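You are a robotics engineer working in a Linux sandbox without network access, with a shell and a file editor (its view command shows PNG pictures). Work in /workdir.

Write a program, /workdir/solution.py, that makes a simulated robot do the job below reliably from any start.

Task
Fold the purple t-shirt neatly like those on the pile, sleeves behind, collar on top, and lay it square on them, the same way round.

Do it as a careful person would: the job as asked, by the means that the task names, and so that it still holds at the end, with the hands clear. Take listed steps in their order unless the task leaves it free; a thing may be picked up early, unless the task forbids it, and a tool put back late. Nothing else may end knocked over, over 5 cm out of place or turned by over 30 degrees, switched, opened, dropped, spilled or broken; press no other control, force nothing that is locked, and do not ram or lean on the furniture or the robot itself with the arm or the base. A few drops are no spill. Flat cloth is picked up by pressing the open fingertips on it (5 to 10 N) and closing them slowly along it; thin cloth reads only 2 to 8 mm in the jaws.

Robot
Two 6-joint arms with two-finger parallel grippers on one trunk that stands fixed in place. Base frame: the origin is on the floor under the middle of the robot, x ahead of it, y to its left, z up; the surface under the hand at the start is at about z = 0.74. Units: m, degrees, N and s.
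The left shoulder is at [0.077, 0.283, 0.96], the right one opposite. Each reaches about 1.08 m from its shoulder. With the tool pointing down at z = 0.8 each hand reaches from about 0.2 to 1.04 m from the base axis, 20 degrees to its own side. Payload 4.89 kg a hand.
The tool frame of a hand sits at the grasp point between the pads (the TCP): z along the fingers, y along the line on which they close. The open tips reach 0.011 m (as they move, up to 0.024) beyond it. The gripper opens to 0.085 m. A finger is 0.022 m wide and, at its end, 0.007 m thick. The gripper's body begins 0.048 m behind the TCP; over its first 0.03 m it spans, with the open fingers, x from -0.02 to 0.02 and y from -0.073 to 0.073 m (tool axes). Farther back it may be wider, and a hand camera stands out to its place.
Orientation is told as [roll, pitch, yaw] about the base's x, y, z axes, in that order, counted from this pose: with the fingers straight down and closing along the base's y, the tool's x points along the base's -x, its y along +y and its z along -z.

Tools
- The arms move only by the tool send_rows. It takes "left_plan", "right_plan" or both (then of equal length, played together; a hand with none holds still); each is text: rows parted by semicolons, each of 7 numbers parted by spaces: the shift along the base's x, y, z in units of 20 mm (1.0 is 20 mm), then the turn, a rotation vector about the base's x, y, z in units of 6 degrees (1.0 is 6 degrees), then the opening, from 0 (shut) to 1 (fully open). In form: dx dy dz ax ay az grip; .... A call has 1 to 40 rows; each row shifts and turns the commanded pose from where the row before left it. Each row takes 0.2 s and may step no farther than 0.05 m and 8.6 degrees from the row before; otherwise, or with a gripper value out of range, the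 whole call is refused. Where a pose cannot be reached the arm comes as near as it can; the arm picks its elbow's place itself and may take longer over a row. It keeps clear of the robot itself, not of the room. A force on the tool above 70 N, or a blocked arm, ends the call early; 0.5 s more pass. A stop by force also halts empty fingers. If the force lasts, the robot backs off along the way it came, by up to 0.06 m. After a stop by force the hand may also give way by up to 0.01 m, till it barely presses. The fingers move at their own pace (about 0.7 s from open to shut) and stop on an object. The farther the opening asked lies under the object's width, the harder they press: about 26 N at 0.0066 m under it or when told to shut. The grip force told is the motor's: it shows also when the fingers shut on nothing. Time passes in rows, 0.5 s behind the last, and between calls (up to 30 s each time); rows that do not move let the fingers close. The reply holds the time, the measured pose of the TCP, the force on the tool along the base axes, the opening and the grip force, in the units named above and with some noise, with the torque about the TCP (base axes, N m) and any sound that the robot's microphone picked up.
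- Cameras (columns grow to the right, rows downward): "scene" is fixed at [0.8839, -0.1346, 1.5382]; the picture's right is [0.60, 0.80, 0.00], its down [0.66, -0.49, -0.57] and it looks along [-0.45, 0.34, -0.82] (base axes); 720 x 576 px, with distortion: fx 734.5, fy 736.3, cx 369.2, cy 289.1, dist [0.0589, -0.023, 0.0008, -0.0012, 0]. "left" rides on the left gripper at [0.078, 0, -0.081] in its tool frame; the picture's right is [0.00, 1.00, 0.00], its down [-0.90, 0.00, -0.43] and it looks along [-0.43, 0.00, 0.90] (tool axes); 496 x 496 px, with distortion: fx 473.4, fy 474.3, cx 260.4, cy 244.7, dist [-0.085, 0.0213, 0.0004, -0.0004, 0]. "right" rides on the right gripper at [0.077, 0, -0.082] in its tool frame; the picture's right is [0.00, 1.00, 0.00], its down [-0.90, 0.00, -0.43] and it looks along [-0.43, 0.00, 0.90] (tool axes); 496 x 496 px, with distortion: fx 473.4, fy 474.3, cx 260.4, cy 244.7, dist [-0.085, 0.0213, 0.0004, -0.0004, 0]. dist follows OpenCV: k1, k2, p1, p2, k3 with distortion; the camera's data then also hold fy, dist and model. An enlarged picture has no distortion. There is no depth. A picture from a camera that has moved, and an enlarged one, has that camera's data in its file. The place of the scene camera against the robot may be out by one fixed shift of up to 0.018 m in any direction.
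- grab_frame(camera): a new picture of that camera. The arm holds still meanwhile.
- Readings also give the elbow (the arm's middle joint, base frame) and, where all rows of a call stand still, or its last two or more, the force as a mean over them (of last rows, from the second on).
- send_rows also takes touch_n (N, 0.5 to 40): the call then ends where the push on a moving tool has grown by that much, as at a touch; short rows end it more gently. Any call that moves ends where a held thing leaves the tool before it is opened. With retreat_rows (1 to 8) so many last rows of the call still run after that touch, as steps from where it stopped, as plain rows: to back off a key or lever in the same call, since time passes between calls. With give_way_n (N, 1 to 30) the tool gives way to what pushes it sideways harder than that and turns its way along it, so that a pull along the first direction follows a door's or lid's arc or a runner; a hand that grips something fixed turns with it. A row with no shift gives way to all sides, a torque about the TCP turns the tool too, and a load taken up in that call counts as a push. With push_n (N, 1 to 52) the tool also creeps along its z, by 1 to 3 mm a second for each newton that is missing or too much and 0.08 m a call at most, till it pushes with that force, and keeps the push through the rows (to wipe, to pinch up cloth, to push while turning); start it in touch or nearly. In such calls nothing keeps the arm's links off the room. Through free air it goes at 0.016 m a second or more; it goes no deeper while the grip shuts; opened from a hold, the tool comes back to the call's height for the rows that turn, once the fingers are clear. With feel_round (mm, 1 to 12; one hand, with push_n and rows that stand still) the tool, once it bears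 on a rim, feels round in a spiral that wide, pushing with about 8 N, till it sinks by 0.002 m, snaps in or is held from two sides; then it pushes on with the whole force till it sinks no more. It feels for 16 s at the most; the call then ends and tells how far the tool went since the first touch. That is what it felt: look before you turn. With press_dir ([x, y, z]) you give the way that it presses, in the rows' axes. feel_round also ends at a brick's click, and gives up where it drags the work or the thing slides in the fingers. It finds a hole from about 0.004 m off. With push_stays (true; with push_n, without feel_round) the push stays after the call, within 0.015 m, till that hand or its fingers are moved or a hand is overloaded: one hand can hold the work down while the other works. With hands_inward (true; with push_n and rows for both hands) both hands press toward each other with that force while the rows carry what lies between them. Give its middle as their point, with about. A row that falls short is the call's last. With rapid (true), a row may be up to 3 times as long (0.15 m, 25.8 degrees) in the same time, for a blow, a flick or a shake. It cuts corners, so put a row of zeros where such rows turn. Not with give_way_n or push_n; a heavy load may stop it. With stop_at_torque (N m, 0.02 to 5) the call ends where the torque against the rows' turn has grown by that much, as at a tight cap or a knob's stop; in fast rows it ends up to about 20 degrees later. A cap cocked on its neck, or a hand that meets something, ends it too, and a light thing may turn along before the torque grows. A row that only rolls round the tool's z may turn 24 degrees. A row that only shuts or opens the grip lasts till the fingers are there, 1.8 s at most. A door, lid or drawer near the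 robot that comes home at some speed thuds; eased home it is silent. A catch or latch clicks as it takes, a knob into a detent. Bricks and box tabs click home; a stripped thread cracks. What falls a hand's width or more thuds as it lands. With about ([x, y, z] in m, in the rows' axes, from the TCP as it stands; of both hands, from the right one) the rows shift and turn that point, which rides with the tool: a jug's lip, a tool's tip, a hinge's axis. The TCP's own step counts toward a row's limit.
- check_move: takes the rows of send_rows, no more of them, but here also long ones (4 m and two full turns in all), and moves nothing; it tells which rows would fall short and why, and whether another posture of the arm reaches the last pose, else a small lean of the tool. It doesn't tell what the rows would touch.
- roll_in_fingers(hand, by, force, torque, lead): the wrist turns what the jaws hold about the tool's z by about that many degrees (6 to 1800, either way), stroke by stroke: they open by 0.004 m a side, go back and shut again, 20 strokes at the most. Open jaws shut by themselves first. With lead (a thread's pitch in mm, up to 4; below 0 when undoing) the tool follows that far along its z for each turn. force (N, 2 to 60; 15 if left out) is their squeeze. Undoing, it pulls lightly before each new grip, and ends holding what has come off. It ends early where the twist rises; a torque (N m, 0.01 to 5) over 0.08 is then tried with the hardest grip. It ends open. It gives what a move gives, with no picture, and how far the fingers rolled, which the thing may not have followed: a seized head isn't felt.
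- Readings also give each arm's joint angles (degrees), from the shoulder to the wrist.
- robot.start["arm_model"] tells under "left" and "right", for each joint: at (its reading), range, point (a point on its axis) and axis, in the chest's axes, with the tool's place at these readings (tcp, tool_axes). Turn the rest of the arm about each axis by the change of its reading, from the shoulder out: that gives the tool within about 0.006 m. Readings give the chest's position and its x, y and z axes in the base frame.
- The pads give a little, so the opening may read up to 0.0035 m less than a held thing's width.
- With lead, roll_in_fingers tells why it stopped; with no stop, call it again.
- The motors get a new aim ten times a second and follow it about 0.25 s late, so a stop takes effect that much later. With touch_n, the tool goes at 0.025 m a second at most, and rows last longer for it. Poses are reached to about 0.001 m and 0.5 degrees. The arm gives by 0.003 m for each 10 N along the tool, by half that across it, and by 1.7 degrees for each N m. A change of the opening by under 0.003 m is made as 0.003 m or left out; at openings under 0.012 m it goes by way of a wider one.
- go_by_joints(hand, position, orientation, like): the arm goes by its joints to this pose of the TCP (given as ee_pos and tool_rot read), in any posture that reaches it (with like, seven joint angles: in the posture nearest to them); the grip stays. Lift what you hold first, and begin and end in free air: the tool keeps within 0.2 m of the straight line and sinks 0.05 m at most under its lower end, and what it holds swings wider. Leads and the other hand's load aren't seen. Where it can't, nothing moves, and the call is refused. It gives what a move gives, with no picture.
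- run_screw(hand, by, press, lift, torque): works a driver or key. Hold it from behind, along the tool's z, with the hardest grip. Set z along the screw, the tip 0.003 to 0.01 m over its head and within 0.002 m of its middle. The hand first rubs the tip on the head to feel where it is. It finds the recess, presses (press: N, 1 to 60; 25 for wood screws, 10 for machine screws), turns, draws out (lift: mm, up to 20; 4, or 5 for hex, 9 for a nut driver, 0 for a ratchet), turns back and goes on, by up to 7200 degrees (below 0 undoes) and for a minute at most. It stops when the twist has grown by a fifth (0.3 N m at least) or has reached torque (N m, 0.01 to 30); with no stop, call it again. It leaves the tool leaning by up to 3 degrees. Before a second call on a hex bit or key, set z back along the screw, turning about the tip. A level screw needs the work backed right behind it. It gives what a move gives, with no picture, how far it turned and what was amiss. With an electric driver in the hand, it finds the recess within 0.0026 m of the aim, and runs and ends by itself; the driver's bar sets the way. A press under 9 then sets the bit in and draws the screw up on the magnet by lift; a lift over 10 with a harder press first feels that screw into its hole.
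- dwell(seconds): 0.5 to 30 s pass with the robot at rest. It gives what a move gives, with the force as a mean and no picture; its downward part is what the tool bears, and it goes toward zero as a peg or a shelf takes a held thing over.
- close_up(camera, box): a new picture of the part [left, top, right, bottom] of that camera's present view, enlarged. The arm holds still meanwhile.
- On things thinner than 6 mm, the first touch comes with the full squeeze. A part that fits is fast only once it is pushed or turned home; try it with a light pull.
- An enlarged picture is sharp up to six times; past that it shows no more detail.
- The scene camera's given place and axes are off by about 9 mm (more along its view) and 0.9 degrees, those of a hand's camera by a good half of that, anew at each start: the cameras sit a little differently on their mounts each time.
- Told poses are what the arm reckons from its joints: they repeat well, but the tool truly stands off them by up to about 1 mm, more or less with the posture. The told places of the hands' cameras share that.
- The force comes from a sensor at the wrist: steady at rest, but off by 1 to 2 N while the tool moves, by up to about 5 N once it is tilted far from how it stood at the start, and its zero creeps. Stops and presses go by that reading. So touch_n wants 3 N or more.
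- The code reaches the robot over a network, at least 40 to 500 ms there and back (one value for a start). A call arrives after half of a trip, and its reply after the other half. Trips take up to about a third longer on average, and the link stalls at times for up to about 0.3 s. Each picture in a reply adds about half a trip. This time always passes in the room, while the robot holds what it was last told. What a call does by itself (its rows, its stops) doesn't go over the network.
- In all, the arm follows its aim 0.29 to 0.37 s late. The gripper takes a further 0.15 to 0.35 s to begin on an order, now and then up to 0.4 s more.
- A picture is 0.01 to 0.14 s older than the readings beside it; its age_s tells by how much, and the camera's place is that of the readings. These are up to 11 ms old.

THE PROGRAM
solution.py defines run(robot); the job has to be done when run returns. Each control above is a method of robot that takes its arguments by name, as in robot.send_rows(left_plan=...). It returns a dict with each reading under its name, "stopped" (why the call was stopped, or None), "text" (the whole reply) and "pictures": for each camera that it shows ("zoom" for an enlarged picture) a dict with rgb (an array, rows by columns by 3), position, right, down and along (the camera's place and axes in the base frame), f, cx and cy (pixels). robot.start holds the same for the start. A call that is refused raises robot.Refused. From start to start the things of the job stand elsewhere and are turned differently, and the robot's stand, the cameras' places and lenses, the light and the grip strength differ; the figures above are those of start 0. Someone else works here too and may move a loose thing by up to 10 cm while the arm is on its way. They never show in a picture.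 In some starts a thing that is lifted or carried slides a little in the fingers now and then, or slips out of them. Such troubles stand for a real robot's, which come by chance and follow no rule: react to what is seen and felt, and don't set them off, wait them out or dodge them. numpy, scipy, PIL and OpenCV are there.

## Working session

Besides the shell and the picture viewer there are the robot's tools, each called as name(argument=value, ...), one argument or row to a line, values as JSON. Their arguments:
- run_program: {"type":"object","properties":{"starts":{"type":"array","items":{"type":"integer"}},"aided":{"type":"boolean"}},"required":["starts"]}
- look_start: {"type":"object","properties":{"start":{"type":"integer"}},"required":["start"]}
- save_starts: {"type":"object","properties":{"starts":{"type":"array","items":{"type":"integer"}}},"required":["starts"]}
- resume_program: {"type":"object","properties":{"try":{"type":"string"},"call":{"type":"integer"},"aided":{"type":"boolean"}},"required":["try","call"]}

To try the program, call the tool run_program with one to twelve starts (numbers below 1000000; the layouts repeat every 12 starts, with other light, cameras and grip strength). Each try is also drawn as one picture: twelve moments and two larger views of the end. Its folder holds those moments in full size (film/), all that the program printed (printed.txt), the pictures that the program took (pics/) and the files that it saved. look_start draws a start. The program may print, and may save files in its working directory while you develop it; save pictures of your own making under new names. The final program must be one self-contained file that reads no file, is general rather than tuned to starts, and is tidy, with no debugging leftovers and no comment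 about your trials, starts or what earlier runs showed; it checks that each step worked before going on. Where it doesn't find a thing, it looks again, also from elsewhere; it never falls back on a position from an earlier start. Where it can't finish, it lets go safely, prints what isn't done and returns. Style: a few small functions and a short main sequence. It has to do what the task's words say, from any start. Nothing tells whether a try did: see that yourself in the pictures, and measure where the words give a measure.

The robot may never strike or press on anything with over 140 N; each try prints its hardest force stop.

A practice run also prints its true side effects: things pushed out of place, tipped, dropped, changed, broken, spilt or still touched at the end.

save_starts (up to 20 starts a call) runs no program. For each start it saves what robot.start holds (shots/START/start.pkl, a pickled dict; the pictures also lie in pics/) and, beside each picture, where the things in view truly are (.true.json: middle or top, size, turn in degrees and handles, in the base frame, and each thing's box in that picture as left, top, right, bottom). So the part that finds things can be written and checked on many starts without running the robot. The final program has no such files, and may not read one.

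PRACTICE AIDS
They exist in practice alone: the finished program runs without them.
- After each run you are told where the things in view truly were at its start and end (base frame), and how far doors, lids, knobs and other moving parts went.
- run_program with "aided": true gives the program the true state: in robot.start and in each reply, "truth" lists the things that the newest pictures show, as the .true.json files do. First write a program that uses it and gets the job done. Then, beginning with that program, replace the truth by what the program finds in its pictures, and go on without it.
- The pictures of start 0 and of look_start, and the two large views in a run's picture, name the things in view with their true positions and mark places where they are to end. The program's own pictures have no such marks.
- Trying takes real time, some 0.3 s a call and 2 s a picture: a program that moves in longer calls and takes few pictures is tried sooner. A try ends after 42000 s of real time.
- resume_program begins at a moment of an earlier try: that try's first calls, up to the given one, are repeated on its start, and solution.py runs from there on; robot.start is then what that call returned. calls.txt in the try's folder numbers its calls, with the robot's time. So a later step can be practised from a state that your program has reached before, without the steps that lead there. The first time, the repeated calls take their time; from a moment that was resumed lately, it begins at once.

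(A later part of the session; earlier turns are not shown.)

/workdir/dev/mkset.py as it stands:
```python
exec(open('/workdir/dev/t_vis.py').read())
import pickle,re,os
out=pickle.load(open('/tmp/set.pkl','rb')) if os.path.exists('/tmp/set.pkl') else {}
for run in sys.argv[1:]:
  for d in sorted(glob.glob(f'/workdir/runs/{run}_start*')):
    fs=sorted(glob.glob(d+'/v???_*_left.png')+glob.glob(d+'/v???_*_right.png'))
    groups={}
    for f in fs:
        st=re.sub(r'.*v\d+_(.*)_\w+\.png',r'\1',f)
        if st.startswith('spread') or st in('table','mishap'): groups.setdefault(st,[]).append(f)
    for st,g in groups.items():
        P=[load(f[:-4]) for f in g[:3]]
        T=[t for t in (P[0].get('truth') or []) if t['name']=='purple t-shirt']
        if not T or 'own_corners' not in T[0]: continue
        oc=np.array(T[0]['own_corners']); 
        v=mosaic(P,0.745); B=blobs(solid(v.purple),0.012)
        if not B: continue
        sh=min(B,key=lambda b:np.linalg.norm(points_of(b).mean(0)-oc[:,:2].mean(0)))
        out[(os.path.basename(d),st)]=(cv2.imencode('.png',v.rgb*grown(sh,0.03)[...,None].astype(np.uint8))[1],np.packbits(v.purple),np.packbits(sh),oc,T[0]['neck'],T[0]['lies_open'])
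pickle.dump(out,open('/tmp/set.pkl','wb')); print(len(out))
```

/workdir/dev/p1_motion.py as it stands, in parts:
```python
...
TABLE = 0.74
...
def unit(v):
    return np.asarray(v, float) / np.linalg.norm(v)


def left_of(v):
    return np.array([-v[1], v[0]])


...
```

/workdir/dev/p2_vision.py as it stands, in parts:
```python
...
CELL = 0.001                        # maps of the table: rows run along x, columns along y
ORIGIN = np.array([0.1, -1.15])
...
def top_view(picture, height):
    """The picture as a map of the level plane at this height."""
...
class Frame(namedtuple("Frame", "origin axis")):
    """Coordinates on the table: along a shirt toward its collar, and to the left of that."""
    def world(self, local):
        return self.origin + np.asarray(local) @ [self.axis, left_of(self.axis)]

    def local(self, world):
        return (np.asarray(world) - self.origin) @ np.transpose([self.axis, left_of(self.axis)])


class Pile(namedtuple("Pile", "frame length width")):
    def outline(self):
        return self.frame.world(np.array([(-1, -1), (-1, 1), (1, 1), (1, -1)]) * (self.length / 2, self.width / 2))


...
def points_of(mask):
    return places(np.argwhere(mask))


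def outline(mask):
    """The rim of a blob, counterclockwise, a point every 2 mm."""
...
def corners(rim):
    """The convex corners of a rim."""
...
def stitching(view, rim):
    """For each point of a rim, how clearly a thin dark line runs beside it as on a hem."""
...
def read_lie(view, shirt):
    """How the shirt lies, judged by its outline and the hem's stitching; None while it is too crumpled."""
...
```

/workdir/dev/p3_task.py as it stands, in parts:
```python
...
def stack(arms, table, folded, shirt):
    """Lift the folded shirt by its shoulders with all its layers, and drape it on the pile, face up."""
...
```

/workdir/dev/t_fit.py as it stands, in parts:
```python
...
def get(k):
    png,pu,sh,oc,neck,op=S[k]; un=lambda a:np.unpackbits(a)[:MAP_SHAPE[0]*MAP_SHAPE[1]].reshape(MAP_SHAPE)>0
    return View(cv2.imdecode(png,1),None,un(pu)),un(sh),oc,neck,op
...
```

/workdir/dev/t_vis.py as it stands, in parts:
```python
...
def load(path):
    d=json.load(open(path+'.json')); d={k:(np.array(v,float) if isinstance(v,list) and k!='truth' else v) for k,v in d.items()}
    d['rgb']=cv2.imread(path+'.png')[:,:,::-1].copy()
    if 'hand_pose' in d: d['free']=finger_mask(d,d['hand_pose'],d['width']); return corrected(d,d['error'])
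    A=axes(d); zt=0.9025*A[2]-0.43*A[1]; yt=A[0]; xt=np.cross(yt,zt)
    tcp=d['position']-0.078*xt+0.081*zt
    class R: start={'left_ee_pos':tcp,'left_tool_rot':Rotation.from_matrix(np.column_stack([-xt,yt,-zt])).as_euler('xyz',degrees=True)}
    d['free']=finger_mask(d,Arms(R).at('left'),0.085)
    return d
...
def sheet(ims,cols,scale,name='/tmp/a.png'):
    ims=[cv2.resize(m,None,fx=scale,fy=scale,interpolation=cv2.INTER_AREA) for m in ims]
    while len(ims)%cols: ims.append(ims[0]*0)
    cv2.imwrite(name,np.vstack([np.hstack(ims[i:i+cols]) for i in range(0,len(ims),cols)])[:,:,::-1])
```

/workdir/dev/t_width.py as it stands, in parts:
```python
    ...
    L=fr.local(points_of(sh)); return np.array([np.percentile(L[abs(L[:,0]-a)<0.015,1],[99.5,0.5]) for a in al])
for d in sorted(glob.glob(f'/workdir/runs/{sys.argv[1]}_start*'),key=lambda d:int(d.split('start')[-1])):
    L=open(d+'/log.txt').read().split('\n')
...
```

```bash
cd /workdir/dev; sed -i "s/if st.startswith('spread') or st in('table','mishap')/if 'spread' in st or st in('table','mishap','reoffpile0')/" mkset.py; python3 mkset.py 017; head -8 t_fit.py; cat > t_edge.py <<'E'
exec(open('/workdir/dev/t_fit.py').read().split("MODEL=")[0])
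rows=[]
for k in S:
    v,sh,oc,neck,op=get(k)
    if op>0.75: continue
    L=read_lie(v,sh)
    rim=outline(sh); st=stitching(v,rim); C=corners(rim); idx=[int(np.argmin(np.linalg.norm(rim-c.place,axis=1))) for c in C]
    out=[]
    for (a,i),(b,j) in itertools.permutations(zip(C,idx),2):
        n=(j-i)%len(rim); span=np.linalg.norm(a.place-b.place)
        if 0.16<span<0.34 and n*0.002<1.2*span:
            s=np.roll(st,-i)[:n].mean()
            e=min(np.linalg.norm(np.array([a.place,b.place])-cc,axis=1).max() for cc in (oc[:2,:2],oc[1::-1,:2]))
            out.append((round(s,2),round(span,3),round(n*0.002/span,2),int(a.angle),int(b.angle),round(e,3)))
    out.sort(reverse=True)
    if L is None: print(k[0][:3],k[0][9:],k[1],op,[tuple(float(x) for x in o) for o in out[:2] if o[0]>0.25 or o[-1]<0.04])
E
python3 t_edge.py > /tmp/edge.txt; grep -c . /tmp/edge.txt; grep -v '\[\]' /tmp/edge.txt | cut -c1-130
```

```text
216
exec(open('/workdir/dev/t_vis.py').read())
import pickle
S=pickle.load(open('/tmp/set.pkl','rb'))
def get(k):
    png,pu,sh,oc,neck,op=S[k]; un=lambda a:np.unpackbits(a)[:MAP_SHAPE[0]*MAP_SHAPE[1]].reshape(MAP_SHAPE)>0
    return View(cv2.imdecode(png,1),None,un(pu)),un(sh),oc,neck,op
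MODEL=Frame(np.array([0.5,0]),heading(0)); MP=MODEL.local(points_of(filled(MODEL.world(SHAPE))))[::37]
def fits(shirt):
87
007 156 table 0.24 [(0.33000001311302185, 0.268, 1.13, 106.0, 82.0, 0.119), (0.25999999046325684, 0.191, 1.15, 124.0, 111.0, 0.102
007 157 table 0.24 [(0.3400000035762787, 0.269, 1.14, 105.0, 83.0, 0.119), (0.27000001072883606, 0.191, 1.15, 126.0, 113.0, 0.103)
007 158 table 0.24 [(0.36000001430511475, 0.27, 1.14, 104.0, 84.0, 0.119), (0.3199999928474426, 0.195, 1.16, 123.0, 111.0, 0.101)]
007 158 mishap 0.19 [(0.30000001192092896, 0.207, 1.04, 102.0, 102.0, 0.183)]
007 159 table 0.24 [(0.28999999165534973, 0.27, 1.16, 108.0, 83.0, 0.12)]
007 159 mishap 0.26 [(0.3199999928474426, 0.196, 1.03, 102.0, 104.0, 0.203)]
007 160 table 0.24 [(0.36000001430511475, 0.269, 1.14, 105.0, 82.0, 0.119), (0.3100000023841858, 0.193, 1.16, 127.0, 109.0, 0.102)
007 161 table 0.24 [(0.28999999165534973, 0.27, 1.13, 101.0, 83.0, 0.121), (0.25999999046325684, 0.195, 1.15, 123.0, 108.0, 0.102)
007 162 table 0.24 [(0.4000000059604645, 0.269, 1.13, 106.0, 83.0, 0.12), (0.4000000059604645, 0.205, 1.03, 106.0, 151.0, 0.12)]
007 163 table 0.24 [(0.3199999928474426, 0.27, 1.14, 105.0, 82.0, 0.12), (0.30000001192092896, 0.193, 1.16, 126.0, 111.0, 0.102)]
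007 164 table 0.24 [(0.28999999165534973, 0.271, 1.14, 104.0, 86.0, 0.12)]
007 164 mishap 0.25 [(0.550000011920929, 0.224, 1.13, 108.0, 114.0, 0.218), (0.47999998927116394, 0.208, 1.02, 112.0, 114.0, 0.218
007 165 table 0.24 [(0.30000001192092896, 0.27, 1.14, 106.0, 82.0, 0.119), (0.30000001192092896, 0.194, 1.15, 124.0, 109.0, 0.102)
007 166 table 0.24 [(0.3799999952316284, 0.269, 1.14, 103.0, 83.0, 0.12), (0.3100000023841858, 0.194, 1.17, 125.0, 110.0, 0.102)]
007 166 mishap 0.21 [(0.30000001192092896, 0.175, 1.1, 108.0, 143.0, 0.152), (0.25999999046325684, 0.223, 1.08, 122.0, 110.0, 0.18
007 167 table 0.24 [(0.44999998807907104, 0.27, 1.14, 106.0, 85.0, 0.12), (0.28999999165534973, 0.194, 1.16, 126.0, 111.0, 0.103)]
007 167 mishap 0.26 [(0.28999999165534973, 0.237, 1.14, 97.0, 142.0, 0.227), (0.27000001072883606, 0.221, 1.01, 105.0, 104.0, 0.22
008 168 table 0.24 [(0.28999999165534973, 0.27, 1.14, 107.0, 81.0, 0.12), (0.2800000011920929, 0.193, 1.15, 123.0, 112.0, 0.102)]
008 169 table 0.24 [(0.3499999940395355, 0.272, 1.14, 110.0, 80.0, 0.122), (0.3199999928474426, 0.195, 1.15, 126.0, 111.0, 0.105)]
008 170 table 0.24 [(0.25999999046325684, 0.269, 1.14, 109.0, 82.0, 0.12)]
008 171 table 0.24 [(0.3700000047683716, 0.195, 1.14, 122.0, 108.0, 0.102), (0.33000001311302185, 0.27, 1.14, 111.0, 80.0, 0.119)]
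008 172 table 0.24 [(0.4300000071525574, 0.205, 1.03, 105.0, 150.0, 0.12), (0.41999998688697815, 0.269, 1.14, 105.0, 82.0, 0.12)]
008 173 table 0.24 [(0.3199999928474426, 0.194, 1.15, 123.0, 111.0, 0.102), (0.3100000023841858, 0.27, 1.14, 105.0, 83.0, 0.118)]
008 174 table 0.24 [(0.30000001192092896, 0.207, 1.03, 108.0, 146.0, 0.119), (0.27000001072883606, 0.269, 1.15, 108.0, 82.0, 0.119
008 175 table 0.24 [(0.3499999940395355, 0.271, 1.14, 107.0, 81.0, 0.121), (0.3499999940395355, 0.194, 1.15, 127.0, 110.0, 0.102)]
008 176 table 0.24 [(0.28999999165534973, 0.27, 1.14, 107.0, 81.0, 0.119), (0.2800000011920929, 0.195, 1.16, 123.0, 110.0, 0.1)]
008 176 mishap 0.25 [(0.5600000023841858, 0.257, 1.05, 121.0, 106.0, 0.159)]
008 177 table 0.24 [(0.3199999928474426, 0.271, 1.15, 109.0, 81.0, 0.119), (0.3100000023841858, 0.205, 1.04, 109.0, 147.0, 0.119)]
008 178 table 0.24 [(0.28999999165534973, 0.269, 1.14, 107.0, 80.0, 0.119), (0.28999999165534973, 0.194, 1.15, 123.0, 109.0, 0.102
008 179 table 0.24 [(0.3199999928474426, 0.271, 1.14, 108.0, 80.0, 0.12), (0.3100000023841858, 0.192, 1.15, 127.0, 113.0, 0.103)]
015 180 table 0.24 [(0.3100000023841858, 0.27, 1.14, 108.0, 81.0, 0.121), (0.30000001192092896, 0.196, 1.16, 124.0, 110.0, 0.102)]
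015 181 table 0.24 [(0.33000001311302185, 0.271, 1.14, 108.0, 80.0, 0.12), (0.30000001192092896, 0.194, 1.15, 125.0, 111.0, 0.103)
015 182 table 0.24 [(0.25999999046325684, 0.193, 1.15, 122.0, 111.0, 0.1)]
015 183 table 0.24 [(0.38999998569488525, 0.27, 1.15, 111.0, 82.0, 0.119), (0.3400000035762787, 0.207, 1.04, 111.0, 146.0, 0.119)]
015 184 table 0.24 [(0.3400000035762787, 0.194, 1.15, 123.0, 110.0, 0.101), (0.30000001192092896, 0.27, 1.15, 107.0, 82.0, 0.119)]
015 185 table 0.24 [(0.3100000023841858, 0.206, 1.03, 106.0, 150.0, 0.119), (0.30000001192092896, 0.272, 1.13, 106.0, 80.0, 0.119)
015 186 table 0.24 [(0.33000001311302185, 0.208, 1.03, 109.0, 147.0, 0.119), (0.30000001192092896, 0.27, 1.14, 109.0, 81.0, 0.119)
015 187 table 0.24 [(0.2800000011920929, 0.272, 1.15, 108.0, 81.0, 0.122)]
015 187 spread1 0.72 [(0.5, 0.314, 1.19, 107.0, 126.0, 0.417), (0.49000000953674316, 0.315, 1.06, 142.0, 100.0, 0.341)]
015 188 mishap 0.52 [(0.9900000095367432, 0.161, 1.02, 93.0, 92.0, 0.06), (0.6499999761581421, 0.18, 1.11, 133.0, 119.0, 0.405)]
015 189 table 0.24 [(0.28999999165534973, 0.27, 1.15, 108.0, 83.0, 0.119), (0.28999999165534973, 0.204, 1.04, 108.0, 149.0, 0.119)
015 191 table 0.24 [(0.3199999928474426, 0.194, 1.15, 126.0, 110.0, 0.104), (0.3100000023841858, 0.272, 1.15, 108.0, 80.0, 0.122)]
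017 192 table 0.24 [(0.36000001430511475, 0.27, 1.15, 106.0, 80.0, 0.118), (0.36000001430511475, 0.206, 1.04, 106.0, 151.0, 0.118)
017 193 table 0.24 [(0.3199999928474426, 0.194, 1.15, 124.0, 112.0, 0.103), (0.28999999165534973, 0.272, 1.14, 106.0, 80.0, 0.121)
017 193 reoffpile0 0.23 [(0.5199999809265137, 0.192, 1.18, 103.0, 98.0, 0.186), (0.3499999940395355, 0.259, 1.11, 72.0, 103.0, 0.0
017 193 respread1 0.54 [(0.6200000047683716, 0.22, 1.05, 85.0, 109.0, 0.084), (0.5299999713897705, 0.223, 1.04, 34.0, 94.0, 0.383)
017 193 respread2 0.45 [(0.6499999761581421, 0.205, 1.15, 145.0, 119.0, 0.269), (0.49000000953674316, 0.168, 1.19, 100.0, 141.0, 0
017 193 respread3 0.39 [(0.5799999833106995, 0.244, 1.04, 150.0, 110.0, 0.248), (0.550000011920929, 0.213, 1.16, 122.0, 131.0, 0.2
017 193 respread4 0.41 [(0.5, 0.207, 1.13, 46.0, 141.0, 0.213), (0.3400000035762787, 0.224, 1.1, 107.0, 151.0, 0.179)]
017 194 reoffpile0 0.35 [(0.44999998807907104, 0.261, 1.1, 105.0, 128.0, 0.256), (0.4099999964237213, 0.219, 1.04, 103.0, 128.0, 0
017 194 respread1 0.49 [(0.9399999976158142, 0.211, 1.02, 122.0, 114.0, 0.025), (0.9200000166893005, 0.243, 1.13, 108.0, 114.0, 0.
017 194 respread2 0.51 [(0.8100000023841858, 0.239, 1.07, 108.0, 121.0, 0.021), (0.5199999809265137, 0.29, 1.17, 121.0, 113.0, 0.2
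017 194 respread3 0.44 [(0.9900000095367432, 0.291, 1.05, 94.0, 102.0, 0.026), (0.3799999952316284, 0.177, 1.19, 112.0, 125.0, 0.3
017 194 respread4 0.37 [(0.30000001192092896, 0.308, 1.11, 106.0, 125.0, 0.267), (0.25999999046325684, 0.277, 1.08, 106.0, 147.0, 
017 196 table 0.24 [(0.4000000059604645, 0.27, 1.14, 108.0, 81.0, 0.119), (0.4000000059604645, 0.206, 1.03, 108.0, 150.0, 0.119)]
017 196 mishap 0.36 [(0.5899999737739563, 0.17, 1.19, 117.0, 110.0, 0.316), (0.3400000035762787, 0.161, 1.06, 122.0, 103.0, 0.128)
017 196 spread1 0.75 [(0.6200000047683716, 0.257, 1.19, 145.0, 103.0, 0.211), (0.5899999737739563, 0.291, 1.17, 148.0, 103.0, 0.21
017 196 spread2 0.66 [(0.6299999952316284, 0.189, 1.16, 147.0, 106.0, 0.301), (0.5799999833106995, 0.22, 1.16, 133.0, 147.0, 0.149
017 196 spread3 0.7 [(0.5699999928474426, 0.247, 1.06, 109.0, 129.0, 0.357), (0.5600000023841858, 0.314, 1.07, 109.0, 127.0, 0.338
017 196 spread4 0.6 [(0.6299999952316284, 0.328, 1.11, 113.0, 100.0, 0.192), (0.5299999713897705, 0.338, 1.1, 132.0, 113.0, 0.259)
017 196 respread0 0.68 [(0.7200000286102295, 0.254, 1.06, 83.0, 132.0, 0.096), (0.6100000143051147, 0.33, 1.17, 83.0, 123.0, 0.174
017 197 table 0.24 [(0.3499999940395355, 0.207, 1.03, 107.0, 151.0, 0.121), (0.30000001192092896, 0.27, 1.14, 107.0, 80.0, 0.121)]
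017 198 table 0.24 [(0.3100000023841858, 0.196, 1.16, 123.0, 109.0, 0.101), (0.25999999046325684, 0.21, 1.03, 109.0, 145.0, 0.119)
017 198 respread1 0.53 [(0.7699999809265137, 0.29, 1.03, 92.0, 108.0, 0.02), (0.75, 0.258, 1.09, 108.0, 105.0, 0.279)]
017 199 table 0.24 [(0.3100000023841858, 0.269, 1.14, 106.0, 82.0, 0.118), (0.3100000023841858, 0.204, 1.03, 106.0, 149.0, 0.118)]
017 199 mishap 0.38 [(0.8100000023841858, 0.224, 1.05, 83.0, 113.0, 0.084)]
017 200 table 0.24 [(0.3400000035762787, 0.195, 1.16, 123.0, 110.0, 0.1), (0.33000001311302185, 0.269, 1.15, 108.0, 81.0, 0.119)]
017 200 mishap 0.24 [(0.4699999988079071, 0.205, 1.19, 117.0, 144.0, 0.076), (0.4699999988079071, 0.188, 1.07, 117.0, 122.0, 0.076
017 200 respread0 0.53 [(0.6899999976158142, 0.317, 1.12, 117.0, 112.0, 0.268), (0.6299999952316284, 0.242, 1.14, 117.0, 91.0, 0.2
017 201 reoffpile0 0.32 [(0.5199999809265137, 0.292, 1.1, 128.0, 115.0, 0.25), (0.28999999165534973, 0.18, 1.02, 89.0, 128.0, 0.39
017 202 table 0.24 [(0.36000001430511475, 0.207, 1.04, 108.0, 149.0, 0.119), (0.3499999940395355, 0.269, 1.16, 108.0, 82.0, 0.119)
017 202 respread1 0.24 [(0.4399999976158142, 0.263, 1.13, 98.0, 118.0, 0.224), (0.4399999976158142, 0.217, 1.13, 98.0, 138.0, 0.22
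017 202 respread4 0.46 [(0.49000000953674316, 0.291, 1.17, 147.0, 146.0, 0.224), (0.4000000059604645, 0.25, 1.02, 147.0, 135.0, 0.
017 203 table 0.24 [(0.36000001430511475, 0.272, 1.14, 106.0, 80.0, 0.12), (0.3400000035762787, 0.195, 1.16, 124.0, 110.0, 0.103)]
017 203 reoffpile0 0.34 [(0.25999999046325684, 0.287, 1.05, 48.0, 86.0, 0.288)]
017 203 respread1 0.44 [(0.8500000238418579, 0.26, 1.02, 96.0, 105.0, 0.011), (0.36000001430511475, 0.312, 1.14, 143.0, 96.0, 0.31
017 203 respread2 0.48 [(0.7099999785423279, 0.205, 1.02, 94.0, 98.0, 0.034), (0.5699999928474426, 0.243, 1.18, 94.0, 139.0, 0.095
```

```bash
cd /workdir/dev; cat > t_lift.py <<'E'
exec(open('/workdir/dev/t_vis.py').read())
ims=[]
for d in sorted(glob.glob(f'/workdir/runs/{sys.argv[1]}_start*'),key=lambda d:int(d.split('start')[-1])):
    fl,fr=sorted(glob.glob(d+'/v*_lift_left.png')),sorted(glob.glob(d+'/v*_lift_right.png'))
    for a,b in zip(fl,fr):
        P=[load(a[:-4]),load(b[:-4])]; pl=[p['hand_pose'][:2] for p in P]
        F=Frame(np.mean(pl,0),left_of(unit(pl[0]-pl[1])))
        out=[]
        for p in P:
            v=top_view(p,TABLE); L=F.local(points_of(v.purple)); L=L[abs(L[:,1])<0.1]
            out.append([int(((L[:,0]>x)&(L[:,0]<0.11)).sum()) for x in (0.03,0.045,0.06)]+[p['width']])
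            g=np.stack(np.meshgrid(np.arange(-0.13,0.13,0.001),np.arange(-0.14,0.14,0.001),indexing='ij'),-1)
            c=np.float32((F.world(g)-ORIGIN)/CELL); im=cv2.remap(v.rgb*v.seen[...,None].astype(np.uint8),c[...,1],c[...,0],cv2.INTER_LINEAR)
            im=np.uint8(np.clip(im*1.5,0,255)); cv2.line(im,(0,175),(280,175),(255,0,0)); cv2.putText(im,d.split('start')[-1],(4,20),0,0.7,(255,0,0),2); ims.append(im)
        print(d.split('start')[-1],out)
sheet(ims,6,1)
E
python3 t_lift.py 017
```

```text
192 [[1604, 940, 229, 0.0032], [0, 0, 0, 0.0061]]
193 [[0, 0, 0, 0.0047], [0, 0, 0, 0.0065]]
194 [[0, 0, 0, 0.0067], [0, 0, 0, 0.0067]]
198 [[0, 0, 0, 0.0064], [0, 0, 0, 0.0059]]
200 [[0, 0, 0, 0.0078], [0, 0, 0, 0.0056]]
201 [[0, 0, 0, 0.0069], [0, 0, 0, 0.0076]]
202 [[0, 0, 0, 0.0059], [0, 0, 0, 0.0068]]
203 [[0, 0, 0, 0.0057], [0, 0, 0, 0.0067]]
```

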